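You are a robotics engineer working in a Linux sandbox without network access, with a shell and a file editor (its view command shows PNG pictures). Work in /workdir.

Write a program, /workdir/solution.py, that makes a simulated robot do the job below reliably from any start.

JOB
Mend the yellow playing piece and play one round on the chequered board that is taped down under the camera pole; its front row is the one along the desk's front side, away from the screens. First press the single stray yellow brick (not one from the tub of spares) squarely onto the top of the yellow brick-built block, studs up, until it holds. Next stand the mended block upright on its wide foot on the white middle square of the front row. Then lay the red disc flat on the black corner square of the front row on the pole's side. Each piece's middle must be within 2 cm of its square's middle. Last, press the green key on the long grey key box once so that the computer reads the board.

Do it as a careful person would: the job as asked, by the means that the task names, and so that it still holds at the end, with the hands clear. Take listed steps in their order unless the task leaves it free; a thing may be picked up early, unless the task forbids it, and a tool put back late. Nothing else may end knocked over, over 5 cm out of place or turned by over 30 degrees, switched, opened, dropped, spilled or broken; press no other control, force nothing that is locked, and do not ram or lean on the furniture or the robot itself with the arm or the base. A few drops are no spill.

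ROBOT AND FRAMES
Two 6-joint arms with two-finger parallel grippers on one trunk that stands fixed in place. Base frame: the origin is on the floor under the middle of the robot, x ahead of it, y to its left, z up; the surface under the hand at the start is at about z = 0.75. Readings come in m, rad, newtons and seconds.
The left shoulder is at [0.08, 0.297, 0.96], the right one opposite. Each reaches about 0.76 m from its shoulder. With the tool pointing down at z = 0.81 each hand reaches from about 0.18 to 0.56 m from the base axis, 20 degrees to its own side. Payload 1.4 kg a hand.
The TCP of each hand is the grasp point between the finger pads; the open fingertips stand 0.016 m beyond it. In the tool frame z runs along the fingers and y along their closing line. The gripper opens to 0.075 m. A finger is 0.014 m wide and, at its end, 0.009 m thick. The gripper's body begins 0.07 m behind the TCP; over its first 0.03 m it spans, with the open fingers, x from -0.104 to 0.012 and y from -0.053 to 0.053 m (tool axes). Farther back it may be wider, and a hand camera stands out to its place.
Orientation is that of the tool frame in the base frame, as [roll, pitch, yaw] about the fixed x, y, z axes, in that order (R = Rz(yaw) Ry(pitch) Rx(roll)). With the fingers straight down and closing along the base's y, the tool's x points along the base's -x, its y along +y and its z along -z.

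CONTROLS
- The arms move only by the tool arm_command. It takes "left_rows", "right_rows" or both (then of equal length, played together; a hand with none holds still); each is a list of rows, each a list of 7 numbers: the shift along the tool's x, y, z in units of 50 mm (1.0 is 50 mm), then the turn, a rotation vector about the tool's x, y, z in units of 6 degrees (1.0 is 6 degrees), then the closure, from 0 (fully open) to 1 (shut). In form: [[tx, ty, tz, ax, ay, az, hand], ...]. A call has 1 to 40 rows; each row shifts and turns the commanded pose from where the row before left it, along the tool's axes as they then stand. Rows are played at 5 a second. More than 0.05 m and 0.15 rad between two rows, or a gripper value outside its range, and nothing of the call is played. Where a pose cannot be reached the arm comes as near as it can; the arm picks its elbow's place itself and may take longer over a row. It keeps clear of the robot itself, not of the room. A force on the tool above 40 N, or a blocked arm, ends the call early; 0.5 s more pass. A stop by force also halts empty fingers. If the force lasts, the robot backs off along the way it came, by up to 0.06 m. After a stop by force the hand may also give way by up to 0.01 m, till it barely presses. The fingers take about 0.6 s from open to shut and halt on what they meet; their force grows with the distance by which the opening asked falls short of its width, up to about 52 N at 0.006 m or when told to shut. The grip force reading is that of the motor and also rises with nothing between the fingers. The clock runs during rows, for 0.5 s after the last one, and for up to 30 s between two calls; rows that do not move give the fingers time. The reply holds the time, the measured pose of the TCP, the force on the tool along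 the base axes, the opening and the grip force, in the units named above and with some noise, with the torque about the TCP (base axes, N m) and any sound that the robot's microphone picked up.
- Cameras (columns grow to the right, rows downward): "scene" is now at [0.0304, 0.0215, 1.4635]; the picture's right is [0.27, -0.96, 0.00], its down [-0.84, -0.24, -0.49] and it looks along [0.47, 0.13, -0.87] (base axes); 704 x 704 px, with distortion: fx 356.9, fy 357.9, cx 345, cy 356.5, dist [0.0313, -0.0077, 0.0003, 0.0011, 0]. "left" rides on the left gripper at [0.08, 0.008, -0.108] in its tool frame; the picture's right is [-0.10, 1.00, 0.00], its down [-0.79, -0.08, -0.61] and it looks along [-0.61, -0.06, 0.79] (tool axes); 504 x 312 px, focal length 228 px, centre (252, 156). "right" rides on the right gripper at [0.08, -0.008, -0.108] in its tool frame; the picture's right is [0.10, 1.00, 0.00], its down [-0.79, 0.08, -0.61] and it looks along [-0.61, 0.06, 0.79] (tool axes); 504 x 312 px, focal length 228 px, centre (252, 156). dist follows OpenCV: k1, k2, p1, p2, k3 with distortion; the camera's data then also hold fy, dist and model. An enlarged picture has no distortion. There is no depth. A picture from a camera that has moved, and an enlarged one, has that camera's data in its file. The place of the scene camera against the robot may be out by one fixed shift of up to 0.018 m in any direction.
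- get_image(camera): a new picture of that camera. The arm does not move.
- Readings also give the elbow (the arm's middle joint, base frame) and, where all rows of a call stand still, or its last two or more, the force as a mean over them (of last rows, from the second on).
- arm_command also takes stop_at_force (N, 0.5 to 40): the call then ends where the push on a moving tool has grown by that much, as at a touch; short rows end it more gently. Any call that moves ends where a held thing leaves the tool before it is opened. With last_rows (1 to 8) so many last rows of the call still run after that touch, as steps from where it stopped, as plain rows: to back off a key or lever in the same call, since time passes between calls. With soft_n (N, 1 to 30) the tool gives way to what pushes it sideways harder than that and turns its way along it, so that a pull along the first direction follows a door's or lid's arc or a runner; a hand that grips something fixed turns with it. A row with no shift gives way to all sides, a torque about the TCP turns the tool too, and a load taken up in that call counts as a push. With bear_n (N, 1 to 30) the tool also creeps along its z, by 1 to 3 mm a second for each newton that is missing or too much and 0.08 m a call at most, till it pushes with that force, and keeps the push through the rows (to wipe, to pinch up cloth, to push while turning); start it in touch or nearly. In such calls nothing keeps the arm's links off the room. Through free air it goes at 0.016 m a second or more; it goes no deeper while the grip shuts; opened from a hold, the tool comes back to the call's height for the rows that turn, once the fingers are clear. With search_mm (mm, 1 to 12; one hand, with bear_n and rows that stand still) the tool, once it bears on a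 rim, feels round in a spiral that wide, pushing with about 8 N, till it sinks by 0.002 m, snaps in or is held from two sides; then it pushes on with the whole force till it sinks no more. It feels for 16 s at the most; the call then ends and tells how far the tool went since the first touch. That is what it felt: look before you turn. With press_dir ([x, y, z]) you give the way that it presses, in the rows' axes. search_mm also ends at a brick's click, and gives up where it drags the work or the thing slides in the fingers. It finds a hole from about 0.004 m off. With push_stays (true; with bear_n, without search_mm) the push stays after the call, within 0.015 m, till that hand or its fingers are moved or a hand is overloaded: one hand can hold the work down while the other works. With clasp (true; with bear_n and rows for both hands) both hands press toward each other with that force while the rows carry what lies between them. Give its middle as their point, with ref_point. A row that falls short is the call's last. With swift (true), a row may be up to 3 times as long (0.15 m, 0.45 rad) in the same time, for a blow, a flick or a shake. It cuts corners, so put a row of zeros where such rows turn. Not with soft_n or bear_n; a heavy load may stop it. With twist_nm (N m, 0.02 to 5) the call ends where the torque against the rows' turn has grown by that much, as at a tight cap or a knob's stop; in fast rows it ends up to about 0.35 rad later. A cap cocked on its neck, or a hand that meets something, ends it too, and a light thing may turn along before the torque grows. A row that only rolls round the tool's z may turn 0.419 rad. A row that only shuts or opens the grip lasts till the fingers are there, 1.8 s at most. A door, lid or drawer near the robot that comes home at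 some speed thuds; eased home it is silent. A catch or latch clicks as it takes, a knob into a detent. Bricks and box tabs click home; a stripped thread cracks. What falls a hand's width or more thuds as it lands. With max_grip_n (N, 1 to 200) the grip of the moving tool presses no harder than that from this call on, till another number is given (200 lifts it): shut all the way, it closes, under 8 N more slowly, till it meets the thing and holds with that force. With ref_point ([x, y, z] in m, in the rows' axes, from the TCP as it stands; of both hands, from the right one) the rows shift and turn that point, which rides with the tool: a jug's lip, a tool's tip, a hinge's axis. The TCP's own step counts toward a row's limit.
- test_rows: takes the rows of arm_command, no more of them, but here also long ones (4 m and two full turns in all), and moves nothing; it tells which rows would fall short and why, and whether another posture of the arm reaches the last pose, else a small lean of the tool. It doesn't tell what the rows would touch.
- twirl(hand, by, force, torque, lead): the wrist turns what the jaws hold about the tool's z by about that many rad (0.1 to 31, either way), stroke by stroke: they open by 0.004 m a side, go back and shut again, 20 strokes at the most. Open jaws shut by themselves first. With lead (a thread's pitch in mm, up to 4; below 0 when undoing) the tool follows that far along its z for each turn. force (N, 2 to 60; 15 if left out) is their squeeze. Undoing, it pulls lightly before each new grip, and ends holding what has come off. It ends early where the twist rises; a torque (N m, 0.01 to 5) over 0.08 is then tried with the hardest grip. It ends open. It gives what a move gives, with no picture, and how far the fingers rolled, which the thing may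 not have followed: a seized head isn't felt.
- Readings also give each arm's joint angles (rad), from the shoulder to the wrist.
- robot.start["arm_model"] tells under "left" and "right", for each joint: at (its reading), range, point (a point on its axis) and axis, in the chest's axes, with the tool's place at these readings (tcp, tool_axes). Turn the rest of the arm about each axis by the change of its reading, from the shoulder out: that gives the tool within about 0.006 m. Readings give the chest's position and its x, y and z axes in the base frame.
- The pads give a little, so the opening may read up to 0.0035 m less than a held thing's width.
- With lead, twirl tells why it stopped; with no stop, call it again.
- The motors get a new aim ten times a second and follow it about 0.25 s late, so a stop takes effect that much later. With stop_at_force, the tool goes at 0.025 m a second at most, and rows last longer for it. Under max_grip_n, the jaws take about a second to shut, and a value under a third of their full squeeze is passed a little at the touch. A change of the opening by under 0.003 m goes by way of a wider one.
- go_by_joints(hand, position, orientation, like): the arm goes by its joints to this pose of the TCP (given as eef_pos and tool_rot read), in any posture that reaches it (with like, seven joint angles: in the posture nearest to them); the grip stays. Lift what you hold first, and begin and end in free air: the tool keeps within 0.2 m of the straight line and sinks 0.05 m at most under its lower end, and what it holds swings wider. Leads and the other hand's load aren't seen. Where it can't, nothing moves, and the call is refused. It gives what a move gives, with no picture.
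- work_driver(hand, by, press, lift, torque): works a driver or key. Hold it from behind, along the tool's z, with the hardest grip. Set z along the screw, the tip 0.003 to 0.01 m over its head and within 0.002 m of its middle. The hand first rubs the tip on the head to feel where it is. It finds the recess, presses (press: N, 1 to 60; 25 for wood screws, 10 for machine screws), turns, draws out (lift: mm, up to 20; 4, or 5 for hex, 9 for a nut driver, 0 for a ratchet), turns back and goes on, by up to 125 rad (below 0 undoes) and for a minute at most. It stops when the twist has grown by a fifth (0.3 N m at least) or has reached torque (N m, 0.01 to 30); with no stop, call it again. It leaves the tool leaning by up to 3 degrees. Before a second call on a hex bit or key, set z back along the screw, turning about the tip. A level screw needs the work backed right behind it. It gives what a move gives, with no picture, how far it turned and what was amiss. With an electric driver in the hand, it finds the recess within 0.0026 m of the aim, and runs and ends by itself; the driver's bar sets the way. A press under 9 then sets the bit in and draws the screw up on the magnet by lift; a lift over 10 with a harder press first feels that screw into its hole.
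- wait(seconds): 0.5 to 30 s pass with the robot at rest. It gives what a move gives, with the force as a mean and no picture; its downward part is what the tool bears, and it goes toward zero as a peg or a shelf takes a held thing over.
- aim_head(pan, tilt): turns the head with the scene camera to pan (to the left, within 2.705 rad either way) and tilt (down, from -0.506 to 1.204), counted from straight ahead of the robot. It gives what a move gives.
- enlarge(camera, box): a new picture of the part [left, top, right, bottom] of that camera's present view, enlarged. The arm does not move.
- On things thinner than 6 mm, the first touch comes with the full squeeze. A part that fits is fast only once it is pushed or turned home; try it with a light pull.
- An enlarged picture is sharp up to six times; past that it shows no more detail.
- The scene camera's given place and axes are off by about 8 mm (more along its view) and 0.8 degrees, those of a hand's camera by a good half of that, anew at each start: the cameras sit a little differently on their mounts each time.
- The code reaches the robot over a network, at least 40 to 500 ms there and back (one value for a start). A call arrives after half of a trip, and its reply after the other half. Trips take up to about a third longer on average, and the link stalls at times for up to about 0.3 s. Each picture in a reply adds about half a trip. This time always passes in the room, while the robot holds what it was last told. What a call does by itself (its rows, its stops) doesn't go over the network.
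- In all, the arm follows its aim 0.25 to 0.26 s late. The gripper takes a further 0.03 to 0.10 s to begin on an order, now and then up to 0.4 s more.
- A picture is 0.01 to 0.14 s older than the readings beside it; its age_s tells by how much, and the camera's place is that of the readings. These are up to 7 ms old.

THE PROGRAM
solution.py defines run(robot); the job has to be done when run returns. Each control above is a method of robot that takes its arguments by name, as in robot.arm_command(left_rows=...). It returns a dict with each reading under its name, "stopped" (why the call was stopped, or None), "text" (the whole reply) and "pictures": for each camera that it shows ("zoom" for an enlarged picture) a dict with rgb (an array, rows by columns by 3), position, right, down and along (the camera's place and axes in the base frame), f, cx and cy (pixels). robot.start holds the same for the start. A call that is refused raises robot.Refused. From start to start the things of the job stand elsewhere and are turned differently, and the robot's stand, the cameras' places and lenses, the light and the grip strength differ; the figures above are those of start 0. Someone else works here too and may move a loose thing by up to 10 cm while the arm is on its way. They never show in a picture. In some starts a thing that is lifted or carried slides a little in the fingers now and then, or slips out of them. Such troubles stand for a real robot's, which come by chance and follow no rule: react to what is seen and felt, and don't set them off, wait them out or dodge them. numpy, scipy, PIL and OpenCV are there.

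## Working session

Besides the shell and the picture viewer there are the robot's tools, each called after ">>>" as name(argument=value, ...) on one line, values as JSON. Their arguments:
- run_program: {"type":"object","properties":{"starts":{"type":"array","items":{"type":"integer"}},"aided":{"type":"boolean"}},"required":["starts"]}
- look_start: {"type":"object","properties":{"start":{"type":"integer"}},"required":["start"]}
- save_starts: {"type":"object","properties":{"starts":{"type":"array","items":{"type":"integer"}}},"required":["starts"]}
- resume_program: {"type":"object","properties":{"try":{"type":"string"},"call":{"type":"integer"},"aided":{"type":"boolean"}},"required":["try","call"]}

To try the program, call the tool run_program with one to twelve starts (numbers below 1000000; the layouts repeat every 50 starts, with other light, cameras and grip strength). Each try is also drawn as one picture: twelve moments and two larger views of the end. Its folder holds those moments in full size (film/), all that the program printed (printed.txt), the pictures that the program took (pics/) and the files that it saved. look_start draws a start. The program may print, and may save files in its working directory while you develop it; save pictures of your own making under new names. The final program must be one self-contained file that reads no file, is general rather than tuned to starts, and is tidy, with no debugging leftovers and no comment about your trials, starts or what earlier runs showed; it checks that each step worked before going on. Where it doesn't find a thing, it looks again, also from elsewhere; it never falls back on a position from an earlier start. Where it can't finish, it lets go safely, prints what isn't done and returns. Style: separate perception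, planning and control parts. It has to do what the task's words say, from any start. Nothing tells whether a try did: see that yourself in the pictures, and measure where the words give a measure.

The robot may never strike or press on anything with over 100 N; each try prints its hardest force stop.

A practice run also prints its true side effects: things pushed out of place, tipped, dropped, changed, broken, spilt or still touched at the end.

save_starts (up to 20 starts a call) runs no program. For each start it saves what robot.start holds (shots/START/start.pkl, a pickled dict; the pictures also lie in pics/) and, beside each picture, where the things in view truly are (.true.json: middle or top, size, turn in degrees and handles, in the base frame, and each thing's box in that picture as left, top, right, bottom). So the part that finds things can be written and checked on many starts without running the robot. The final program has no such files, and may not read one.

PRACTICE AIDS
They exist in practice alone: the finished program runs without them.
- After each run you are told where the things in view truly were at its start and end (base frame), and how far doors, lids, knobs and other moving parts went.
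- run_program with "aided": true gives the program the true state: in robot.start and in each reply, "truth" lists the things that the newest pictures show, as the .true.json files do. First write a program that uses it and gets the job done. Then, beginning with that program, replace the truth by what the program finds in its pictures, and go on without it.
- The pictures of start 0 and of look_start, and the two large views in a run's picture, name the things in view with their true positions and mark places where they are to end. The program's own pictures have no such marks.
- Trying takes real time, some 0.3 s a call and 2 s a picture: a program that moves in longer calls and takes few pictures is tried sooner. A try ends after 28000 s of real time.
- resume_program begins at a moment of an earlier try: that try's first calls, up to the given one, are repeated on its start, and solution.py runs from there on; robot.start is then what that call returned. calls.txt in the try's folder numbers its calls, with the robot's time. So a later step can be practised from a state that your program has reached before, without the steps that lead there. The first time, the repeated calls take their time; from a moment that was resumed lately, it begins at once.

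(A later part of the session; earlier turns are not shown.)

```bash
cd /workdir; head -150 runs/058_start184/trace.txt | cut -c1-220
```

```text
calibrate_mount [  83.1    6.2 -102.1]
calibrate_mount [  81.4   -8.9 -110.6]
  m1 l travel<park t14 [260.6 380.8 970.2] F1.6 op75.0   
  m2 r travel<park t20 [ 263.2 -380.1  969.3] F1.1 op75.1   
 p1 find_taped_board board BOARD 0.92 [566.7 176.9 732.    0.4   1.6   1. ]
is_taped True
 p3 find_green_key edges KEYS 0.48 [ 772.9 -350.9  764.7   -2.6   -5.8   89.1]
 p4 find_green_key edges KEYS 0.84 [ 550.2 -135.5  777.3   -1.2    1.8  -90. ]
facing_front [583.2 171.7 753.    0.    0.    1. ]
find_pole [  -0. -146.   -0.]
 p7 find_pieces e106 o0.92 up1.0 BRICK 0.74 [315.5 235.7 744.4   0.   -0.   91. ]
 p7 find_pieces BLOCK NONE ['0.38', '0.33', '0.44', '0.31']
 p7 find_pieces MENDED NONE ['0.31', '0.34', '0.34', '0.30']
 p8 find_pieces DISC NONE []
 p9 find_pieces e68 o0.93 up1.0 DISC 0.90 [326.8 -18.1 760.7  -0.   -0.    0. ]
explain_fits None
  m21 l travel<strip_views t47 [260.8 200.  880.4] F1.0 op75.0   
 p11 find_pieces e26 o0.69 up1.0 BRICK 0.65 [186.8  88.9 746.2  -1.    0.9 115. ]
 p11 find_pieces e249 o0.95 up1.0 BLOCK 0.74 [180.5  88.5 749.5   0.2   0.9 114. ]
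 p11 find_pieces e178 o0.94 up1.0 MENDED 0.63 [181.2  90.5 751.1   1.3  -0.5  23.7]
explain_fits block [184.6  88.5 750.    0.    0.  114. ]; brick [313.4 233.9 750.   -0.    0.   91. ]; disc [331.2 -18.3 750.    0.    0.    0. ]
plan_transfer None
plan_transfer brick left m1.14 w32 hold [-0.  0. 90.] goal [324.  117.3 750.   -0.   -0.  121. ]
plan_transfer block left m0.17 w32 hold [  0.  -28.6 102.2] goal [324.  117.3 750.   -0.    0.  144. ]
plan_transfer None
plan_transfer brick left m1.19 w16 hold [ -0.  -0. 180.] goal [324.  117.3 778.8  -0.    0.  144. ]
  m24 l travel<sight t67 [216.4  93.7 826.3] F1.6 op46.1   
 p13 sight_piece e95 o0.82 up1.0 BLOCK 0.71 [179.6  88.3 751.2  -0.    1.4 114.2]
  m27 l straddle<grip t69 [213.4  94.1 825.7] F1.3 op46.1   
  m28 l descend<run_in t72 [188.1  88.8 808.9] F1.6 op46.1   
  m29 l descend<run_in t74 [184.3  88.1 802.2] F1.9 op46.1   
 p14 track_piece BLOCK NONE ['0.72']
 p16 sight_piece BLOCK NONE ['0.68']
PRINT Setback: the block is not where it was
  m33 l rise<recover t78 [221.   94.6 862.6] F-3.0 op46.1   
  m34 l travel<park t83 [262.9 379.  969.1] F0.5 op46.1   
 p18 find_pieces e94 o0.91 up1.0 BRICK 0.74 [313.2 236.2 742.8   0.   -0.   90.9]
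 p18 find_pieces BLOCK NONE ['0.40', '0.33', '0.33', '0.44']
 p18 find_pieces MENDED NONE ['0.28', '0.34', '0.35', '0.23']
 p19 find_pieces DISC NONE []
 p20 find_pieces e68 o0.93 up1.0 DISC 0.90 [323.9 -18.1 760.7  -0.   -0.    0. ]
explain_fits None
  m41 l travel<strip_views t99 [261.9 200.7 883. ] F1.7 op75.0   
 p22 find_pieces BRICK NONE ['0.62', '0.62', '0.31', '0.40']
 p22 find_pieces e15 o0.73 up-0.6 BLOCK 0.65 [183.4 107.3 797.1 -18.6  43.3 -50.1]
 p22 find_pieces e199 o0.94 up1.0 MENDED 0.64 [180.8  91.  751.4   1.5  -0.4  23.3]
explain_fits brick [310.5 233.9 750.   -0.   -0.   90.9]; disc [328.3 -18.4 750.   -0.    0.    0. ]; block [184.9 214.5 768.8 -31.3  42.4 -53.2]
plan_transfer block left m0.14 w32 hold [  0.   56.8 -90. ] goal [ 320.   126.   759.7   34.7    4.1 -173.2]
  m44 l travel<sight t111 [228.7 249.2 827.8] F0.7 op45.8   
PRINT Setback: the block is not where it was
  m46 l rise<recover t113 [226.6 249.3 889.1] F-2.5 op45.8   
  m47 l travel<park t117 [258.6 378.4 967.5] F-1.3 op45.8   
 p25 find_pieces e110 o0.88 up1.0 BRICK 0.75 [312.4 235.4 745.    0.   -0.   91. ]
 p25 find_pieces BLOCK NONE ['0.45', '0.27', '0.35', '0.58']
 p25 find_pieces MENDED NONE ['0.35', '0.28', '0.33', '0.29']
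 p26 find_pieces DISC NONE []
 p27 find_pieces e67 o0.93 up1.0 DISC 0.90 [323.7 -18.1 761.3  -0.   -0.   -0. ]
explain_fits None
  m54 l travel<strip_views t132 [260.8 199.9 881. ] F1.0 op74.9   
 p29 find_pieces e26 o0.71 up1.0 BRICK 0.64 [186.8  89.4 746.7  -0.5   1.  114.8]
 p29 find_pieces e248 o0.95 up1.0 BLOCK 0.74 [180.2  88.3 749.2   0.4   0.8 114. ]
 p29 find_pieces e181 o0.94 up1.0 MENDED 0.62 [180.6  89.4 749.9   1.6  -0.6  23.9]
explain_fits block [183.8  87.  750.    0.    0.  114. ]; brick [310.4 233.8 750.   -0.   -0.   91. ]; disc [328.3 -18.3 750.   -0.    0.   -0. ]
plan_transfer None
plan_transfer brick left m1.14 w32 hold [-0. -0. 90.] goal [321.1 117.3 750.   -0.   -0.  121. ]
plan_transfer block right m0.11 w32 hold [  0.  -28.6 102.2] goal [321.1 117.3 750.    0.    0.   54. ]
plan_transfer None
plan_transfer brick left m1.20 w32 hold [-0. -0. 90.] goal [321.1 117.3 778.8   0.    0.   54. ]
  m57 l travel<park t150 [259.1 379.3 967.5] F-2.7 op74.9   
  m58 r travel<sight t156 [242.7  69.5 835.9] F0.3 op46.1   (row 24: joint 4 at its end (1 is at the shoulder); short by 0.008 m and 0.017 rad)
PRINT Setback: the right arm cannot go there
  m59 r travel<park t162 [ 261.4 -376.7  966.7] F1.1 op46.1   
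 p31 find_pieces e115 o0.88 up1.0 BRICK 0.75 [312.4 235.4 745.    0.   -0.   91. ]
 p31 find_pieces BLOCK NONE ['0.40', '0.29', '0.33', '0.35']
 p31 find_pieces MENDED NONE ['0.34', '0.35', '0.28', '0.30']
 p32 find_pieces DISC NONE []
 p33 find_pieces e67 o0.93 up1.0 DISC 0.90 [323.6 -18.  761.5  -0.   -0.    0. ]
explain_fits None
  m66 l travel<strip_views t177 [262.2 199.8 881. ] F1.6 op74.9   
 p35 find_pieces e17 o0.73 up-1.0 BRICK 0.64 [189.4  94.5 762.5  -1.2  -3.2 113.2]
 p35 find_pieces e32 o0.75 up-0.5 BLOCK 0.68 [178.6 104.8 786.4 -20.3  44.6 -69.4]
 p35 find_pieces e193 o0.94 up1.0 MENDED 0.65 [181.6  91.5 751.8   1.3  -0.4  23.4]
explain_fits brick [310.4 233.8 750.   -0.    0.   91. ]; disc [328.3 -18.3 750.   -0.    0.    0. ]; block [212.1  82.6 768.4 -19.   49.3 -68.9]
plan_transfer block left m0.68 w32 hold [ -0.   56.8 -90. ] goal [322.4 125.9 759.7  34.5  -5.4 171.1]
  m69 l travel<sight t189 [233.2  89.5 826.7] F1.3 op46.0   
 p37 sight_piece e20 o0.64 up-0.2 BLOCK 0.79 [168.   82.7 773.3 -23.   51.  -65.5]
  m72 l straddle<grip t192 [209.5  99.9 835. ] F-0.8 op46.0   
  m73 l descend<run_in t193 [189.9  86.7 826.8] F1.1 op46.0   (row 4: the arm would meet the robot's body; short by 0.006 m and 0.017 rad)
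PRINT Setback: the left arm cannot go there
  m74 l rise<recover t196 [205.3  97.7 887.9] F-2.6 op46.0   
  m75 l travel<park t201 [257.8 378.4 967.3] F-1.1 op46.0   
 p39 find_pieces e108 o0.93 up1.0 BRICK 0.75 [286.5 236.1 743.5   0.   -0.   91. ]
 p39 find_pieces BLOCK NONE ['0.39', '0.29', '0.44', '0.35']
 p39 find_pieces MENDED NONE ['0.34', '0.35', '0.29', '0.30']
 p40 find_pieces DISC NONE []
 p41 find_pieces e69 o0.93 up1.0 DISC 0.90 [297.4 -18.1 760.7  -0.   -0.    0. ]
explain_fits None
  m82 l travel<strip_views t215 [257.9 200.  880.3] F1.2 op74.9   
 p43 find_pieces BRICK NONE ['0.61', '0.62', '0.68', '0.59']
 p43 find_pieces e237 o0.95 up1.0 BLOCK 0.73 [180.   88.3 749.1   0.4   0.9 113.9]
 p43 find_pieces e173 o0.94 up1.0 MENDED 0.61 [180.2  88.5 748.7   2.   -0.7  24. ]
explain_fits block [183.9  87.1 750.    0.    0.  113.9]; brick [283.9 234.  750.   -0.    0.   91. ]; disc [301.8 -18.3 750.   -0.   -0.    0. ]
plan_transfer None
plan_transfer brick left m1.14 w16 hold [ -0.   0. 180.] goal [ 324.6  117.9  750.    -0.    -0.  -149. ]
plan_transfer block left m0.02 w32 hold [  0.  -28.6 102.2] goal [324.6 117.9 750.   -0.    0.  143.9]
plan_transfer None
plan_transfer brick left m1.19 w16 hold [ -0.   0. 180.] goal [324.6 117.9 778.8  -0.    0.  143.9]
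  m85 l travel<sight t232 [212.8  92.4 828.7] F2.0 op46.2   
 p45 sight_piece e86 o0.80 up1.0 BLOCK 0.70 [179.6  88.6 751.1   0.1   0.9 114.1]
  m88 l straddle<grip t234 [211.   93.2 827.7] F1.0 op46.2   
  m89 l descend<run_in t236 [184.7  88.1 807.7] F1.8 op46.2   
  m90 l descend<run_in t239 [184.7  88.5 804.3] F1.7 op46.2   
 p46 track_piece BLOCK NONE ['0.72']
 p48 sight_piece BLOCK NONE ['0.67']
PRINT Setback: the block is not where it was
  m94 l rise<recover t243 [218.2  95.3 866.5] F-2.7 op46.2   
  m95 l travel<park t248 [261.  379.8 969.4] F1.0 op46.2   
 p50 find_pieces e110 o0.88 up1.0 BRICK 0.75 [283.2 236.3 745.1   0.   -0.   91. ]
 p50 find_pieces BLOCK NONE ['0.40', '0.30', '0.35', '0.33']
 p50 find_pieces MENDED NONE ['0.34', '0.31', '0.33', '0.28']
 p51 find_pieces DISC NONE []
 p52 find_pieces e68 o0.92 up1.0 DISC 0.90 [294.8 -17.2 760.6  -0.   -0.    0. ]
explain_fits None
  m102 l travel<strip_views t261 [259.1 199.3 882.2] F1.7 op75.0   
 p54 find_pieces BRICK NONE ['0.59', '0.66', '0.55', '0.61']
 p54 find_pieces e228 o0.95 up1.0 BLOCK 0.72 [180.4  88.6 749.8   0.4   0.9 114. ]
 p54 find_pieces e167 o0.94 up1.0 MENDED 0.60 [180.5  88.9 749.4   2.2  -0.7  23.4]
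explain_fits block [184.1  87.3 750.    0.    0.  114. ]; brick [281.3 234.7 750.    0.    0.   91. ]; disc [299.2 -17.4 750.   -0.    0.    0. ]
plan_transfer None
plan_transfer brick left m1.14 w16 hold [ -0.   0. 180.] goal [ 322.   118.7  750.    -0.     0.  -149. ]
plan_transfer block right m0.03 w32 hold [  0.  -28.6 102.2] goal [322.  118.7 750.    0.    0.   54. ]
plan_transfer None
plan_transfer brick left m1.19 w16 hold [ -0.   0. 180.] goal [ 322.   118.7  778.8    0.     0.  -126. ]
  m105 l travel<park t277 [256.7 379.2 966.4] F-1.3 op75.0   
  m106 r travel<sight t283 [250.1  66.3 834.1] F0.2 op46.1   (row 24: joint 4 at its end (1 is at the shoulder); short by 0.019 m and 0.035 rad)
PRINT Setback: the right arm cannot go there
  m107 r travel<park t290 [ 262.4 -377.2  966.8] F1.0 op46.1   
 p56 find_pieces e100 o0.89 up1.0 BRICK 0.75 [283.9 236.9 743.7   0.   -0.   90.9]
 p56 find_pieces BLOCK NONE ['0.41', '0.33', '0.57', '0.32']
 p56 find_pieces MENDED NONE ['0.35', '0.28', '0.35', '0.30']
 p57 find_pieces DISC NONE []
 p58 find_pieces e67 o0.93 up1.0 DISC 0.90 [294.7 -17.2 760.9  -0.   -0.    0. ]
explain_fits None
  m114 l travel<strip_views t304 [259.8 199.7 882.3] F1.5 op75.0   
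 p60 find_pieces e26 o0.69 up1.0 BRICK 0.65 [186.6  89.6 747.4  -0.9   1.5 114.7]
 p60 find_pieces e227 o0.94 up1.0 BLOCK 0.72 [180.   88.2 749.5   0.3   1.  113.9]
 p60 find_pieces e180 o0.94 up1.0 MENDED 0.62 [180.4  89.3 750.2   1.6  -0.5  24. ]
explain_fits block [184.2  88.1 750.    0.    0.  113.9]; brick [281.4 234.8 750.   -0.   -0.   90.9]; disc [299.2 -17.5 750.   -0.    0.    0. ]
plan_transfer None
plan_transfer brick left m1.14 w16 hold [  0.  -0. 180.] goal [ 322.   118.7  750.     0.    -0.  -149.1]
```

```bash
cd /workdir; grep -n -B28 -A22 "Setback" runs/058_start190/trace.txt | cut -c1-200; cat dev/w.py; cat dev/lib50.py
```

```text
112-  m104 l sink<touch_down t198 [526.3 112.8 788.5] F0.5 op15.5   
113-  m105 l set_opening<let_go t199 [526.3 112.8 788.6] F1.2 op24.4   
114-  m106 l rise<release t201 [522.7 114.9 843. ] F-2.9 op24.4   
115-  m107 l travel<park t206 [261.5 380.6 969.6] F1.8 op24.4   
116- p38 find_pieces BRICK NONE ['0.48', '0.49', '0.47', '0.47']
117- p38 find_pieces BLOCK NONE ['0.49', '0.52', '0.47', '0.40']
118- p38 find_pieces e123 o0.87 up1.0 MENDED 0.63 [534.5 115.  743.9  -0.   -0.  166.6]
119- p39 find_pieces e70 o0.95 up1.0 DISC 0.87 [314.5 -95.4 758.8   0.   -0.    0. ]
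120-explain_fits mended block [528.1 113.4 753.   -0.    0.  166.6]; disc [317.9 -96.5 750.   -0.    0.    0. ]
121-plan_transfer disc left m1.09 w49 hold [ 0.  24.2 62.4] goal [530.   50.4 753.   -0.    0.    1.4]
122-  m113 l travel<sight t221 [316.5 -87.1 828.4] F1.0 op63.5   
123- p41 sight_piece e75 o0.96 up1.0 DISC 0.87 [310.5 -97.9 757.1  -2.1  -0.4   0. ]
124-  m116 l straddle<grip t223 [310.1 -89.2 825.5] F-1.5 op63.5   
125-  m117 l descend<run_in t226 [310.  -95.1 794.7] F2.0 op63.5   
126-  m118 l descend<run_in t228 [307.4 -92.9 783.4] F2.2 op63.5   
127- p42 track_piece e68 o0.95 up1.0 DISC 0.85 [309.4 -97.  756.4  -2.3  -0.3   0. ]
128-  m120 l sink<straddle t231 [307.7 -93.4 772.9] F2.1 op63.5   
129- p43 track_piece e65 o0.93 up1.0 DISC 0.83 [309.6 -96.9 756.1  -2.4  -0.4   0. ]
130-  m122 l sink<straddle t233 [307.5 -93.5 771.9] F3.1 op63.5   
131-  m123 l set_opening<grip t235 [308.  -93.3 771.8] F2.5 op48.0   
132-  m124 l rise<pick_up t237 [305.9 -89.5 802.8] F-3.3 op48.0   
133- p44 gauge_hold edges DISC 0.81 [307.9 -93.5 786.2  -1.8  -0.2  -0.1]
134-gauge_hold [ -3.3  -0.1 -16.9  -0.   23.6  62.3]
135-  m126 l travel<carry_over t242 [522.2  51.2 807.7] F0.6 op48.0   
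136- p45 gauge_hold edges DISC 0.84 [524.4  48.3 789.    0.2   0.5   1.5]
137-gauge_hold [ -4.5   0.2 -18.5  -0.   24.2  62.4]
138- p46 place board BOARD 0.92 [588.6 109.4 755.7  -1.5  -0.3   0.1]
139-  m129 l descend<run_in t246 [530.3  51.7 810.6] F1.4 op36.6 stopped in row 7 (left hand): the held thing left the tool; the commanded pose is now the measured one  
140:PRINT Setback: stopped in row 7 (left hand): the held thing left the tool; the commanded pose is now the measured one
141-  m130 l rise<give_up t248 [528.2  53.2 825.5] F-2.0 op5.1   
142-  m131 l set_opening<let_go t250 [528.4  53.8 825.9] F-0.1 op13.8   
143-  m132 l rise<release t253 [527.4  54.8 883. ] F-2.0 op13.8   
144-  m133 l travel<park t258 [265.9 379.9 968.9] F1.1 op13.8   
145- p48 find_pieces BRICK NONE ['0.49', '0.48', '0.47', '0.47']
146- p48 find_pieces BLOCK NONE ['0.50', '0.53', '0.46', '0.41']
147- p48 find_pieces e125 o0.87 up1.0 MENDED 0.64 [530.  114.1 744.   -0.   -0.  166.6]
148- p49 find_pieces e61 o0.91 up1.0 DISC 0.82 [521.4  48.1 764.2   0.   -0.    0. ]
149-explain_fits mended block [523.7 112.6 753.   -0.   -0.  166.6]; disc [529.3  49.  753.   -0.    0.    0. ]
150-plan_transfer disc right m1.04 w49 hold [ -0.   32.9 -50.7] goal [525.6  49.6 753.   -0.    0.    1.4]
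151-  m139 r travel<sight t272 [528.6  45.7 833.4] F0.3 op62.8   
152- p51 sight_piece e70 o0.96 up1.0 DISC 0.85 [531.9  64.9 766.5   3.7  -2.7  -0.1]
153-  m142 r straddle<grip t275 [527.9  57.4 831.8] F-0.6 op62.8   
154-  m143 r descend<run_in t277 [528.8  60.2 803.8] F1.4 op62.8   
155-  m144 r descend<run_in t280 [526.6  59.9 792.6] F1.6 op62.8   
156- p52 track_piece e65 o0.94 up1.0 DISC 0.82 [529.3  63.4 766.    3.5  -2.7  -0.1]
157-  m146 r descend<run_in t282 [522.9  56.  785.3] F0.7 op62.8   
158-  m147 r descend<run_in t285 [524.9  57.8 792.4] F1.1 op62.8   
159- p53 track_piece e67 o0.94 up1.0 DISC 0.84 [529.1  62.9 766.4   3.6  -1.9  -0.1]
160-  m149 r sink<straddle t288 [524.6  59.  783.4] F2.2 op62.8   
161- p54 track_piece e63 o0.93 up1.0 DISC 0.84 [529.3  63.4 766.    3.3  -2.2  -0.1]
162-  m151 r sink<straddle t290 [524.8  59.3 782.1] F3.9 op62.8   
# python3 w.py run[:start] sel cols scale [nofits] [fullsize]: montage of logged views with fits
import pickle,sys,glob; sys.path.insert(0,'/workdir/dev'); from mont import *
ims=[]
for spec in sys.argv[1].split('+'):
  for d in sorted(glob.glob("/workdir/runs/%03d_start%s"%(int(spec.split(":")[0]),(spec.split(":")+["*"])[1]))):
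    P=[l for l in pickle.load(open(d+'/log.pkl','rb'))['log'] if l['kind']=='pic']
    sel=sys.argv[2].split(',') if len(sys.argv)>2 and sys.argv[2] else None
    if sel: sel=[x for s in sel for x in ([str(i) for i in range(int(s.split('-')[0]),int(s.split('-')[1])+1)] if '-' in s else [s])]
    for k,l in enumerate(P):
      if sel is None or l['tag'] in sel or str(k) in sel:
        im=cv2.imdecode(l['view']['rgb'],1)
        if (len(sys.argv)<=5 or sys.argv[5]=='f') and l['fits']:
            f=max(l['fits'],key=lambda f:f[0])
            for u in f[3]: cv2.circle(im,tuple(np.round(np.clip(u,-999,999)*16).astype(int)),6 if im.shape[0]<400 else 20,(0,90,255),-1,cv2.LINE_AA,4)
        if im.shape[0]>312: im=cv2.resize(im,(312,312),interpolation=cv2.INTER_AREA) if len(sys.argv)<=6 else im
        cv2.putText(im,'s%s p%d %s %s'%(d.split('start')[1],k,l['tag'][:11],' '.join('%.2f'%f[0] for f in l['fits'])),(4,16),0,0.5,(0,255,255),1); ims.append(im)
mont(ims,int(sys.argv[3]) if len(sys.argv)>3 else 4,'/workdir/dev/m1.png',float(sys.argv[4]) if len(sys.argv)>4 else 0.8)
import sys,pickle,glob,re,numpy as np
exec(''.join(open(f).read() for f in sorted(glob.glob('/workdir/src/*.py'))))
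np.set_printoptions(precision=2,suppress=True,linewidth=200)
def load(n,s): return pickle.load(open('/workdir/runs/%03d_start%d/log.pkl'%(n,s),'rb'))
def pics(D): return [l for l in D['log'] if l['kind']=='pic']
def mkview(l):
    v=View.__new__(View); v.__dict__.update(l['view']); v.rgb=cv2.imdecode(l['view']['rgb'],1)
    v.open=np.unpackbits(l['view']['open'])[:v.rgb.shape[0]*v.rgb.shape[1]].reshape(v.rgb.shape[:2]).astype(np.float32); return v
def desc(T): return np.r_[T[:3,3]*1e3,np.degrees([-T[1,2],T[0,2],heading(T[:3,0])])]
def draw(v,shape,T,k=3,col=(255,0,0),box=None):
    im=cv2.resize(v.rgb,None,fx=k,fy=k,interpolation=cv2.INTER_CUBIC)
    if T is not None:
      for u in v.project(apply(T,shape.visible_edges(T,v.origin)[0])): cv2.circle(im,tuple(np.round(((u+.5)*k-.5)*16).astype(int)),18,col,-1,cv2.LINE_AA,4)
    return im if box is None else im[box[1]*k:box[3]*k,box[0]*k:box[2]*k]
def save(ims,cols,f='/workdir/dev/m1.png'):
    h=max(i.shape[0] for i in ims); w=max(i.shape[1] for i in ims); R=-(-len(ims)//cols); W=np.zeros((R*h,cols*w,3),np.uint8)
    for i,im in enumerate(ims): W[i//cols*h:i//cols*h+im.shape[0],i%cols*w:i%cols*w+im.shape[1]]=im
    cv2.imwrite(f,W[...,::-1])
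```

```bash
cd /workdir; sed -n 150,260p runs/058_start184/trace.txt | cut -c1-200; python3 dev/w.py 58:184 11,13,14,15,16,22,35,37,46 3 1.0
```

```text
plan_transfer brick left m1.14 w16 hold [  0.  -0. 180.] goal [ 322.   118.7  750.     0.    -0.  -149.1]
plan_transfer block left m-0.05 w32 hold [  0.  -28.6 102.2] goal [322.  118.7 750.   -0.    0.  143.9]
plan_transfer None
plan_transfer brick left m1.19 w16 hold [  0.  -0. 180.] goal [322.  118.7 778.8  -0.    0.  143.9]
  m117 l travel<sight t318 [213.1  93.  826. ] F1.8 op46.1   
 p62 sight_piece e86 o0.80 up1.0 BLOCK 0.70 [179.7  88.4 751.3   0.    1.  114.2]
  m120 l straddle<grip t321 [211.2  93.2 826.4] F1.1 op46.1   
  m121 l descend<run_in t323 [186.4  85.9 810.3] F2.2 op46.1   
  m122 l descend<run_in t325 [182.8  89.6 802.5] F1.9 op46.1   
  m123 l descend<run_in t327 [184.3  88.8 803. ] F1.8 op46.1   
 p63 track_piece BLOCK NONE ['0.71']
 p65 sight_piece BLOCK NONE ['0.69']
PRINT Setback: the block is not where it was
  m127 l rise<recover t332 [219.1  93.9 864.4] F-2.1 op46.1   
  m128 l travel<park t337 [260.2 377.8 969.2] F0.9 op46.1   
 p67 find_pieces e118 o0.93 up1.0 BRICK 0.75 [280.8 236.8 744.2   0.   -0.   91. ]
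 p67 find_pieces BLOCK NONE ['0.39', '0.26', '0.44', '0.34']
 p67 find_pieces MENDED NONE ['0.34', '0.31', '0.35', '0.26']
 p68 find_pieces DISC NONE []
 p69 find_pieces e68 o0.93 up1.0 DISC 0.90 [292.  -17.  760.8  -0.   -0.    0. ]
explain_fits None
  m135 l travel<strip_views t350 [259.3 198.6 880.9] F0.8 op74.9   
 p71 find_pieces e26 o0.69 up1.0 BRICK 0.65 [186.4  89.2 746.9  -0.9   1.2 114.8]
 p71 find_pieces e233 o0.95 up1.0 BLOCK 0.72 [179.9  88.5 749.8   0.4   1.  113.9]
 p71 find_pieces e183 o0.95 up1.0 MENDED 0.62 [180.5  90.1 751.    1.4  -0.6  23.8]
explain_fits block [184.   87.1 750.    0.    0.  113.9]; brick [278.6 234.9 750.    0.   -0.   91. ]; disc [296.4 -17.3 750.   -0.    0.    0. ]
plan_transfer None
plan_transfer brick left m1.13 w16 hold [   0.    0. -180.] goal [ 319.2  118.9  750.     0.     0.  -149. ]
plan_transfer block right m-0.08 w32 hold [  0.  -28.6 102.2] goal [319.2 118.9 750.    0.    0.   53.9]
plan_transfer None
plan_transfer brick left m1.19 w16 hold [   0.    0. -180.] goal [ 319.2  118.9  778.8    0.     0.  -126.1]
  m138 l travel<park t366 [255.9 378.2 966.5] F-2.4 op74.9   
  m139 r travel<sight t372 [256.6  61.9 838.5] F0.8 op46.1   (row 24: joint 4 at its end (1 is at the shoulder); short by 0.028 m and 0.035 rad)
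PRINT Setback: the right arm cannot go there
  m140 r travel<park t378 [ 260.6 -377.6  966.1] F1.0 op46.1   
 p73 find_pieces e114 o0.92 up1.0 BRICK 0.75 [281.2 237.2 743.2   0.   -0.   91. ]
 p73 find_pieces BLOCK NONE ['0.40', '0.26', '0.35', '0.31']
 p73 find_pieces MENDED NONE ['0.35', '0.28', '0.36', '0.25']
 p74 find_pieces DISC NONE []
 p75 find_pieces e67 o0.91 up1.0 DISC 0.90 [292.1 -17.  760.6  -0.   -0.    0. ]
explain_fits None
  m147 l travel<strip_views t391 [258.9 198.7 880.3] F1.2 op74.9   
 p77 find_pieces BRICK NONE ['0.60', '0.61', '0.58', '0.63']
 p77 find_pieces e235 o0.95 up1.0 BLOCK 0.72 [180.3  88.  749.2   0.2   0.8 114. ]
 p77 find_pieces e169 o0.95 up1.0 MENDED 0.61 [180.6  88.8 749.5   1.8  -0.6  23.8]
explain_fits block [183.8  87.9 750.    0.    0.  114. ]; brick [278.6 235.  750.   -0.    0.   91. ]; disc [296.5 -17.3 750.   -0.    0.    0. ]
plan_transfer None
plan_transfer brick left m1.13 w16 hold [ -0.  -0. 180.] goal [ 319.2  118.9  750.     0.    -0.  -149. ]
plan_transfer block left m-0.19 w32 hold [ -0.  -28.6 102.2] goal [319.2 118.9 750.   -0.    0.  144. ]
plan_transfer None
plan_transfer brick left m1.19 w16 hold [ -0.  -0. 180.] goal [319.2 118.9 778.8  -0.    0.  144. ]
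  m150 l travel<sight t405 [214.6  91.  826.3] F2.2 op46.0   
 p79 sight_piece e89 o0.81 up1.0 BLOCK 0.70 [179.7  88.2 751.3   0.    1.1 114.2]
  m153 l straddle<grip t407 [211.3  92.  825.7] F1.1 op46.0   
  m154 l descend<run_in t409 [186.5  86.2 808.9] F2.0 op46.0   
  m155 l descend<run_in t411 [185.3  87.2 803.7] F2.3 op46.0   
  m156 l descend<run_in t414 [184.4  88.5 802.7] F2.3 op46.0   
 p80 track_piece e36 o0.63 up1.0 BLOCK 0.73 [178.6  87.3 750.9   0.7  -0.3 114.2]
  m158 l sink<straddle t416 [183.7  88.6 780.9] F1.7 op46.0   
 p81 track_piece e50 o0.70 up1.0 BLOCK 0.73 [178.6  86.9 750.3   0.7  -0.4 114.1]
  m160 l sink<straddle t418 [183.6  88.6 780.8] F1.9 op46.0   
  m161 l set_opening<grip t420 [182.7  89.  780. ] F0.8 op33.8   
  m162 l rise<pick_up t422 [202.6  91.3 815. ] F-1.7 op33.8   
 p82 gauge_hold edges BLOCK 0.73 [197.5  90.7 785.5   1.3   0.8 113.8]
gauge_hold [ 11.3  -0.3 -27.7   0.2 -30.  101.2]
  m164 l travel<carry_over t425 [318.8 122.4 813.9] F1.4 op33.8   
 p83 gauge_hold edges BLOCK 0.74 [314.9 119.1 784.4   0.2   0.8 144.1]
gauge_hold [ 11.3  -0.2 -27.8   0.1 -30.  101.3]
  m166 l descend<run_in t428 [321.5 121.4 811. ] F1.2 op33.8   
  m167 l descend<run_in t430 [322.1 122.4 806.9] F2.0 op33.8   
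  m168 l sink<touch_down t431 [321.9 122.5 806.4] F1.9 op33.8   
  m169 l sink<touch_down t433 [321.5 122.4 803.5] F2.2 op33.8   
  m170 l sink<touch_down t434 [321.4 122.4 803.5] F1.3 op33.8   
  m171 l sink<touch_down t435 [320.4 122.6 802.8] F1.6 op33.8   
  m172 l sink<touch_down t436 [320.8 122.4 801.4] F1.8 op33.8   
  m173 l sink<touch_down t438 [320.8 122.4 801.3] F1.8 op33.8   
  m174 l sink<touch_down t439 [320.6 122.5 800.3] F1.3 op33.8   
  m175 l sink<touch_down t440 [320.8 122.4 799. ] F2.0 op33.8   
  m176 l sink<touch_down t441 [320.8 122.4 797.8] F1.6 op33.8   
  m177 l sink<touch_down t443 [320.8 122.4 797.8] F1.3 op33.8   
  m178 l sink<touch_down t444 [320.9 122.4 796.9] F2.0 op33.8   
  m179 l sink<touch_down t445 [320.9 122.5 795.8] F1.5 op33.8   
  m180 l sink<touch_down t446 [319.9 122.7 794.7] F1.8 op33.8   
  m181 l sink<touch_down t448 [320.  122.5 793.4] F1.5 op33.8   
  m182 l sink<touch_down t449 [320.7 122.8 791.7] F1.7 op33.8   
  m183 l sink<touch_down t450 [320.5 122.5 790.7] F1.5 op33.8   
  m184 l sink<touch_down t451 [320.4 122.3 790.4] F2.2 op33.8   
  m185 l sink<touch_down t453 [320.5 122.6 789.2] F2.0 op33.8   
  m186 l sink<touch_down t454 [320.4 122.6 788.9] F2.0 op33.8   
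  m187 l sink<touch_down t455 [320.5 122.6 787.4] F2.2 op33.8   
  m188 l sink<touch_down t456 [320.5 122.6 787.4] F1.4 op33.8   
  m189 l sink<touch_down t458 [321.2 122.4 786. ] F1.8 op33.8   
  m190 l sink<touch_down t459 [320.8 122.2 784.4] F1.5 op33.8   
  m191 l sink<touch_down t460 [320.7 122.2 784.4] F1.5 op33.8   
  m192 l sink<touch_down t461 [320.5 122.2 783.1] F1.6 op33.8   
  m193 l sink<touch_down t463 [320.7 122.2 782. ] F1.6 op33.8   
  m194 l sink<touch_down t464 [320.7 122.5 780.9] F2.1 op33.8   
  m195 l sink<touch_down t465 [320.5 122.3 780.9] F1.7 op33.8   
  m196 l sink<touch_down t466 [320.4 122.4 778.9] F1.5 op33.8   
  m197 l sink<touch_down t468 [320.2 122.2 778.8] F1.9 op33.8   
  m198 l sink<touch_down t469 [320.1 122.1 778.5] F2.2 op33.8   
  m199 l sink<touch_down t470 [320.  122.1 778.4] F3.0 op33.8   
  m200 l sink<touch_down t471 [320.  122.3 778.3] F3.7 op33.8   
  m201 l sink<touch_down t472 [319.8 122.2 778.6] F0.4 op33.8   
  m202 l set_opening<let_go t474 [319.8 122.4 778.5] F-0.1 op42.6   
  m203 l rise<release t476 [315.9 123.4 838.2] F-2.6 op42.6   
  m204 l travel<park t481 [259.9 377.5 970.1] F1.1 op42.6   
 p85 find_pieces BRICK NONE ['0.53', '0.50', '0.63', '0.59']
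 p85 find_pieces e171 o0.92 up1.0 BLOCK 0.67 [278.5 126.8 744.9  -0.   -0.  145.2]
 p85 find_pieces MENDED NONE ['0.59', '0.53', '0.38', '0.47']
 p86 find_pieces e94 o0.90 up1.0 BRICK 0.75 [279.1 237.7 742.4   0.   -0.   90.9]
```

View /workdir/dev/m1.png

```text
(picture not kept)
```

```bash
cd /workdir; cat src/c_fit.py
```

```text
# ======================================================================================
# Perception: fitting shapes to pictures
# ======================================================================================

PIECE_MERIT, HELD_MERIT, BOARD_MERIT, KEY_MERIT = 0.45, 0.5, 0.5, 0.62      # a true fit scores more than this


class View:
    """A picture with the pose of its camera and the solids that are known to block its sight."""

    def __init__(self, picture, pose, hidden=()):
        self.rgb, self.pose = picture["rgb"], pose
        self.origin = self.pose[:3, 3]
        self.focal = np.array([picture["f"], picture.get("fy") or picture["f"]])
        self.centre = np.array([picture["cx"], picture["cy"]]) - 0.5
        self.size = np.array(self.rgb.shape[1::-1])
        if picture.get("dist") is not None:
            matrix = np.array([[self.focal[0], 0, self.centre[0]], [0, self.focal[1], self.centre[1]], [0, 0, 1]])
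            self.rgb = cv2.undistort(self.rgb, matrix, np.array(picture["dist"], float))
        self.open = self._beside(hidden)

    def _beside(self, solids):
        return np.float32(1) - cv2.dilate(self.outline(solids), np.ones((7, 7), np.uint8))

    def without(self, solids):
        """The view with what some solids cover masked as well."""
        view = copy.copy(self)
        view.open = self.open * self._beside(solids)
        return view

    @staticmethod
    def stated_pose(picture):
        axes = np.array([picture["right"], picture["down"], picture["along"]]).T
        return frame(Rotation.from_matrix(axes).as_matrix(), picture["position"])

    def around(self, point, radius):
        """The part of the view within a radius of a point."""
        part, middle, half = copy.copy(self), self.project(point), radius * self.scale_at(point)
        low = np.clip(middle - half, 0, self.size - 32).astype(int)
        high = np.clip(middle + half, low + 32, self.size).astype(int)
        part.rgb, part.open = (image[low[1]:high[1], low[0]:high[0]] for image in (self.rgb, self.open))
        part.centre, part.size = self.centre - low, high - low
        return part

    def local(self, points):
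        return (np.asarray(points) - self.origin) @ self.pose[:3, :3]

    def project(self, points):
        local = self.local(points)
        return local[..., :2] / np.maximum(local[..., 2:], 1e-3) * self.focal + self.centre

    def rays(self, pixels):
        flat = (np.asarray(pixels, float) - self.centre) / self.focal
        return unit(np.concatenate([flat, np.ones_like(flat[..., :1])], -1) @ self.pose[:3, :3].T)

    def on_rays(self, pixels, point, weights):
        """The spots on the pixels' rays that are nearest to a point, the axes counting as the weights say."""
        rays = self.rays(pixels)
        distances = dot(rays * weights, (point - self.origin) * weights) / (dot(rays * weights, rays * weights) + 1e-9)
        return self.origin + rays * np.maximum(distances, MM)[:, None]

    def values_at(self, image, points):
        return sample(image, self.project(points))

    def scale_at(self, point):
        """Pixels to the metre at a point."""
        return self.focal[0] / self.local(point)[2]

    def slid(self, shape, pose, pixels):
        """A shape's pose after it has slid over the picture by so many pixels."""
        return shift(self.pose[:3, :2] @ pixels / self.scale_at(apply(pose, shape.middle))) @ pose

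    def outline(self, solids, scale=1.0):
        """The mask of convex solids, each given by its corners."""
        mask = np.zeros((int(self.size[1] * scale), int(self.size[0] * scale)), np.uint8)
        for corners in solids:
            pixels = np.clip((self.project(corners) + 0.5) * scale - 0.5, -2e4, 2e4)
            cv2.fillConvexPoly(mask, cv2.convexHull(np.round(pixels * 16).astype(np.int32)), 1, shift=4)
        return mask

    def edge_normals(self, points, tangents):
        """The pixels of points on edges, and the edges' normals in the picture."""
        pixels = self.project(points)
        along = self.project(points + tangents * 1e-4) - pixels
        return pixels, unit(np.stack([along[..., 1], -along[..., 0]], -1))


def sample(image, pixels):
    """Values of an image between its pixels; zero outside."""
    flat = np.ascontiguousarray(pixels, np.float32).reshape(-1, pixels.shape[-2], 2)
    values = cv2.remap(image, flat, None, cv2.INTER_LINEAR, borderValue=0)
    return values.reshape(pixels.shape[:-1] + image.shape[2:])


class EdgeFitter:
    """Finds the pose at which a shape's edges lie on the edges of one view, tilting it only if allowed."""

    BINS = 8

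    def __init__(self, view, may_tilt=True):
        self.view, self.may_tilt = view, may_tilt
        rgb = view.rgb.astype(np.float32)
        light = rgb[..., :2].mean(2)
        norm = 32 * (cv2.GaussianBlur(light, (0, 0), 5) + 15)
        self.tensor = np.zeros(light.shape + (2,), np.float32)
        for channel in (light, light - rgb[..., 2]):
            smooth = cv2.GaussianBlur(channel, (0, 0), 0.8)
            gx, gy = cv2.Scharr(smooth, cv2.CV_32F, 1, 0) / norm, cv2.Scharr(smooth, cv2.CV_32F, 0, 1) / norm
            self.tensor += np.dstack([gx * gx - gy * gy, 2 * gx * gy])

    @staticmethod
    def _across(tensor, normals):
        nx, ny = normals[..., 0], normals[..., 1]
        return np.sqrt(np.clip(tensor[..., 0] * (nx * nx - ny * ny) + tensor[..., 1] * 2 * nx * ny, 0, None))

    def _profiles(self, pixels, normals, offsets):
        """Edge strength along each point's normal."""
        spots = pixels[:, None] + normals[:, None] * offsets[:, None]
        return self._across(sample(self.tensor, spots), normals[:, None])

    def _edges(self, shape, pose):
        points, tangents = shape.visible_edges(pose, self.view.origin)
        clear = self.view.values_at(self.view.open, apply(pose, points)) > 0.9
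        return points[clear], tangents[clear]

    def _in_picture(self, pose, points, tangents):
        return self.view.edge_normals(apply(pose, points), tangents @ pose[:3, :3].T)

    def score(self, shape, pose):
        """From 0 to 1: how well the picture shows the edges of the shape at this pose."""
        points, tangents = self._edges(shape, pose)
        if len(points) < 40:
            return 0.0
        strength = self._profiles(*self._in_picture(pose, points, tangents), np.array([-0.7, 0, 0.7])).max(1)
        return float((strength / (strength + 0.03)).mean())

    def refine(self, shape, pose, widths=(3, 2, 1.5, 1.5, 1.2, 1.2)):
        """Draws the shape's edges onto the nearest edges of the picture."""
        may_turn = [self.may_tilt, self.may_tilt, shape is not DISC]
        damping = np.diag(np.r_[[1e4] * 3, np.where(may_turn, 30, 1e12)])
        for width in widths:
            points, tangents = self._edges(shape, pose)
            if len(points) < 40:
                break
            pixels, normals = self._in_picture(pose, points, tangents)
            offsets = np.arange(-2.5 * width - 2, 2.5 * width + 2.01, 0.25)
            strength = gaussian_filter1d(self._profiles(pixels, normals, offsets), 3.5, axis=1)
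            peaks = (strength >= np.roll(strength, 1, 1)) & (strength > np.roll(strength, -1, 1))
            peaks[:, [0, -1]] = False
            merit = peaks * strength / (strength + 0.04) * np.exp(-0.5 * (offsets / (1.5 * width)) ** 2)
            targets = pixels + normals * offsets[merit.argmax(1), None]
            for _ in range(4):
                placed = apply(pose, points)
                local = self.view.local(placed)
                miss = ((self.view.project(placed) - targets) * normals).sum(1)
                slope = np.c_[normals, -(normals * local[:, :2]).sum(1) / local[:, 2]] / local[:, 2:]
                slope = slope @ self.view.pose[:3, :3].T * self.view.focal[0]
                jacobian = np.c_[slope, np.cross(placed - pose[:3, 3], slope)]
                weighted = jacobian.T * merit.max(1) / (1 + (miss / (0.6 * width)) ** 2)
                pose = displaced(pose, -np.linalg.solve(weighted @ jacobian + damping, weighted @ miss))
        return pose

    def _response_maps(self):
        """Half-size maps of edge strength, one for each edge direction."""
        maps = []
        for normal in circle(2 * self.BINS)[:self.BINS].astype(np.float32):
            strength = self._across(self.tensor, normal)
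            strength = cv2.GaussianBlur(cv2.dilate(strength / (strength + 0.05), np.ones((3, 3))), (0, 0), 1.2)
            strength = strength[::2, ::2]
            maps.append((strength - 0.7 * cv2.GaussianBlur(strength, (0, 0), 3.5)) * self.view.open[::2, ::2])
        return np.array(maps)

    def search(self, shape, guesses, radius, tries=4):
        """Slides each guess over the picture by up to `radius`; returns the best score and pose."""
        scale = self.view.scale_at(apply(guesses[0], shape.middle))
        reach = int(np.clip(radius * scale / 2, 2, 24))
        maps = np.pad(self._response_maps, [(0, 0), (2 * reach,) * 2, (2 * reach,) * 2])
        windows = np.lib.stride_tricks.sliding_window_view(maps, (2 * reach + 1,) * 2, (1, 2))
        found, seen_at = [], None
        for pose in guesses:
            if seen_at is None or np.trace(seen_at[:3, :3].T @ pose[:3, :3]) < 1 + 2 * np.cos(12 * DEG):
                seen_at = pose
                points, tangents = (a[::2] for a in shape.visible_edges(pose, self.view.origin))
            pixels, normals = self._in_picture(pose, points, tangents)
            bins = np.round(heading(normals.T) / np.pi * self.BINS).astype(int) % self.BINS
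            cells = np.clip(np.round(pixels / 2).astype(int) + reach, 0, np.array(windows.shape[2:0:-1]) - 1)
            response = windows[bins, cells[:, 1], cells[:, 0]].mean(0)
            row, column = np.unravel_index(response.argmax(), response.shape)
            found.append((response.max(), pose, 2 * (np.array([column, row]) - reach)))
        results = []
        for _, pose, slide in sorted(found, key=lambda item: -item[0])[:tries]:
            pose = self.refine(shape, self.view.slid(shape, pose, slide))
            results.append((self.score(shape, pose), pose))
        return max(results, key=lambda item: item[0])


def poses_around(shape, pose, eye, tilt, yaw, depth):
    """Guesses around a pose, within so much tilt, yaw and distance from the eye."""
    middle = apply(pose, shape.middle)
    sight = unit(middle - eye)
    across = unit(np.cross(Z, sight))
    return [shift(sight * d) @ turned_about(pose, a * across + b * np.cross(across, Z) + c * Z, middle)
            for c in steps_within(yaw, 3 * DEG) for a in steps_within(tilt, 3 * DEG)
            for b in steps_within(tilt, 4 * DEG) for d in steps_within(depth, 4 * MM)]


def colour_mask(rgb, colour):
    red, green, blue = np.moveaxis(cv2.GaussianBlur(rgb.astype(np.float32), (0, 0), 0.7), 2, 0)
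    if colour == "yellow":
        least = np.interp(green, [0, 200, 240], [5, 95, 55])       # overexposed yellow is pale
        mask = (green - blue > least) & (green > 0.55 * red) & (green < 1.1 * red)
    elif colour == "red":
        mask = (red - np.maximum(green, blue) > 0.22 * red + 6) & (abs(green - blue) < 0.45 * (red - green))
    else:
        mask = (green - red > 0.3 * green + 5) & (green - blue > 0.2 * green + 3)
    return mask.astype(np.uint8)


def colour_spots(view, colour, point, weights=Z):
    """The places of the patches of a colour that are about as large as a piece, by default on a point's level."""
    mask = cv2.morphologyEx(colour_mask(view.rgb, colour) * (view.open > 0), cv2.MORPH_CLOSE, np.ones((3, 3)))
    _, _, stats, centres = cv2.connectedComponentsWithStats(mask)
    spots = view.on_rays(centres[1:], point, weights)
    sizes = [np.sqrt(area) / view.scale_at(spot) for area, spot in zip(stats[1:, cv2.CC_STAT_AREA], spots)]
    return [spot for spot, size in zip(spots, sizes) if 8 * MM < size < 70 * MM]


class OutlineFitter:
    """Compares a piece's outline with the patches of its colour in one view."""

    RESOLUTION = 1.2 / MM

    def __init__(self, view, colour, spot):
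        self.view, self.scale = view, self.RESOLUTION / view.scale_at(spot)
        size = tuple((view.size * self.scale).astype(int))
        evidence = (colour_mask(view.rgb, colour) - np.float32(0.5)) * view.open
        self.evidence = cv2.resize(evidence, size, interpolation=cv2.INTER_AREA)
        self.open = cv2.resize(view.open, size, interpolation=cv2.INTER_AREA)

    def _template(self, piece, pose):
        """Weights that ask for the colour inside the outline, and for none in a rim around it."""
        inside = self.view.outline(piece.placed(pose), self.scale)
        rim = (cv2.dilate(inside, np.ones((7, 7), np.uint8)) - inside) * self.open
        inside = inside * self.open
        return inside / max(inside.sum(), 50) - rim / max(rim.sum(), 50)

    def score(self, piece, pose):
        """Up to 1: how well the picture shows the piece's outline at this pose."""
        return float((self._template(piece, pose) * self.evidence).sum())

    def slide(self, piece, pose, radius):
        """Slides a pose over the picture by up to `radius`; returns the best score and pose."""
        reach, template = int(radius * self.RESOLUTION), self._template(piece, pose)
        x, y, width, height = cv2.boundingRect((template != 0).astype(np.uint8))
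        if not width:
            return 0.0, pose
        window = np.pad(self.evidence, reach)[y:y + height + 2 * reach, x:x + width + 2 * reach]
        response = cv2.matchTemplate(window, template[y:y + height, x:x + width], cv2.TM_CCORR)
        _, score, _, place = cv2.minMaxLoc(response)
        return score, self.view.slid(piece, pose, (np.array(place) - reach) / self.scale)


def fit_piece(view, piece, guesses, radius, tilt=0.0, depth=0.0, merit=PIECE_MERIT):
    """Finds a piece by its outline among the guesses and then by its edges.

    Returns the pose, or None, and the evidence for it, which grows with the length of edge that fits.
    """
    middle = apply(guesses[0], piece.middle)
    view = view.around(middle, piece.span / 2 + radius + 6 * MM)
    outlines = OutlineFitter(view, piece.colour, middle)
    rough = sorted((outlines.slide(piece, guess, radius) for guess in guesses), key=lambda fit: -fit[0])
    distinct = []
    for score, pose in rough:
        alike = any(np.linalg.norm(difference(pose, other)[3:]) < 25 * DEG for other in distinct)
        if score > max(0.4, rough[0][0] - 0.12) and len(distinct) < 4 and not alike:
            distinct.append(pose)
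    edges, fits = EdgeFitter(view, may_tilt=tilt > 0), [(None, 0.0)]
    for pose in distinct:
        yaw = min(6 * DEG, piece.symmetry)
        score, pose = edges.search(piece, poses_around(piece, pose, view.origin, tilt, yaw, depth), 4 * MM, 3)
        outline, length = outlines.score(piece, pose), len(piece.visible_edges(pose, view.origin)[0])
        if score * outline > merit:
            chance = 0.4 if is_upright(pose) else 0.5          # a fallen piece needs better proof
            fits.append((pose, (score - chance) * length * outline ** 4))
    return max(fits, key=lambda fit: fit[1])


def board_pattern():
    """Points spread over the board and a little beyond it, and whether each is white."""
    along = np.array([-108, -93, -78, -58, -39, -19, 0, 19, 39, 58, 78, 93, 108]) * MM
    points = np.array(list(itertools.product(along, along, [0])))
    square = np.round(points[:, :2] / SQUARE)
    black = (abs(square).max(1) <= 1) & (square.sum(1) % 2 == 0)
    return points, ((abs(points[:, :2]) < PAPER).all(1) & ~black).astype(np.float32)


PATTERN_POINTS, PATTERN_WHITE = board_pattern()


def pattern_scores(view, poses):
    """For each pose of the board, the correlation of its pattern with what the picture shows."""
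    image = np.dstack([cv2.GaussianBlur(view.rgb.min(2).astype(np.float32), (0, 0), 1) / 255, view.open])
    scores = []
    for part in np.array_split(poses, len(poses) // 4000 + 1):
        grey, weight = np.moveaxis(view.values_at(image, apply(part, PATTERN_POINTS)), -1, 0)
        total = weight.sum(1, keepdims=True) + 1e-6
        grey, white = (values - dot(values, weight)[:, None] / total for values in (grey, PATTERN_WHITE))
        spread = np.sqrt((dot(grey ** 2, weight) + 0.003 * total[:, 0]) * dot(white ** 2, weight)) + 1e-6
        scores.append(dot(grey * white, weight) / spread * np.minimum(total[:, 0] / 50, 1))
    return np.concatenate(scores)


def fit_board(view, guess, spreads):
    """The board's pose, or None. It is sought among poses scattered around a guess, by one spread after another."""
    edges, random = EdgeFitter(view), np.random.default_rng(0)
    pivot = guess[:3, 3] + 0.2 * unit(view.origin - guess[:3, 3])
    for spread in spreads:
        pose, scatter = guess, random.normal(size=(6000, 6)) * [1, 1, 0.5, 3, 3, 3] * spread
        scatter[0] = 0
        for share in (1, 0.5, 0.3, 0.15):
            turns = Rotation.from_rotvec(scatter[:, 3:] * share).as_matrix()
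            poses = np.repeat(pose[None], len(scatter), 0)
            poses[:, :3, :3] = turns @ pose[:3, :3]
            poses[:, :3, 3] = pivot + turns @ (pose[:3, 3] - pivot) + scatter[:, :3] * share
            pose = poses[pattern_scores(view, poses).argmax()]
        pose = edges.refine(BOARD, pose, widths=(8, 6, 4, 3, 2, 1.5, 1.2))
        if min(edges.score(BOARD, pose), pattern_scores(view, pose[None])[0]) > BOARD_MERIT:
            return pose
    return None


def calibrate_mount(picture, tool, opening):
    """The hand camera's pose in the tool frame, corrected so that the fingers' edges fit."""
    view = View(picture, inverse(tool) @ View.stated_pose(picture))
    points = np.concatenate([np.linspace(a, b, n) for (a, b), n in zip(FINGER_EDGES, FINGER_EDGE_POINTS)])
    tangents = np.repeat(unit(FINGER_EDGES[:, 1] - FINGER_EDGES[:, 0]), FINGER_EDGE_POINTS, 0)
    points, tangents = (np.r_[a, a * [1, -1, 1]] for a in (points + Y * opening / 2, tangents))
    nx, ny = view.edge_normals(points, tangents)[1].T
    grey = cv2.GaussianBlur(np.log(view.rgb.astype(np.float32).mean(2) + 10), (0, 0), 0.9)
    gradient = np.dstack([cv2.Sobel(grey, cv2.CV_32F, 1, 0), cv2.Sobel(grey, cv2.CV_32F, 0, 1)]) / 8

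    def merit(offsets):
        gx, gy = np.moveaxis(sample(gradient, view.project(points - offsets[:, None])), -1, 0)
        strength = np.clip(abs(gx * nx + gy * ny) - abs(gx * ny - gy * nx), 0, None)
        return (strength / (strength + 0.04)).mean(1)

    sideways, forward = np.arange(-12, 12.1, 0.6), np.arange(-22, 22.1, 1.5)
    grid = np.array(list(itertools.product(sideways, sideways, forward))) @ view.pose[:3, :3].T
    best = grid[np.concatenate([merit(part * MM) for part in np.array_split(grid, 16)]).argmax()]
    simplex = best + np.r_[np.zeros((1, 3)), np.eye(3) / 2]
    result = minimize(lambda offset: -merit(offset[None] * MM)[0], best, method="Nelder-Mead",
                      options=dict(initial_simplex=simplex, xatol=0.02, fatol=1e-4))
    return shift(result.x * MM) @ view.pose
```

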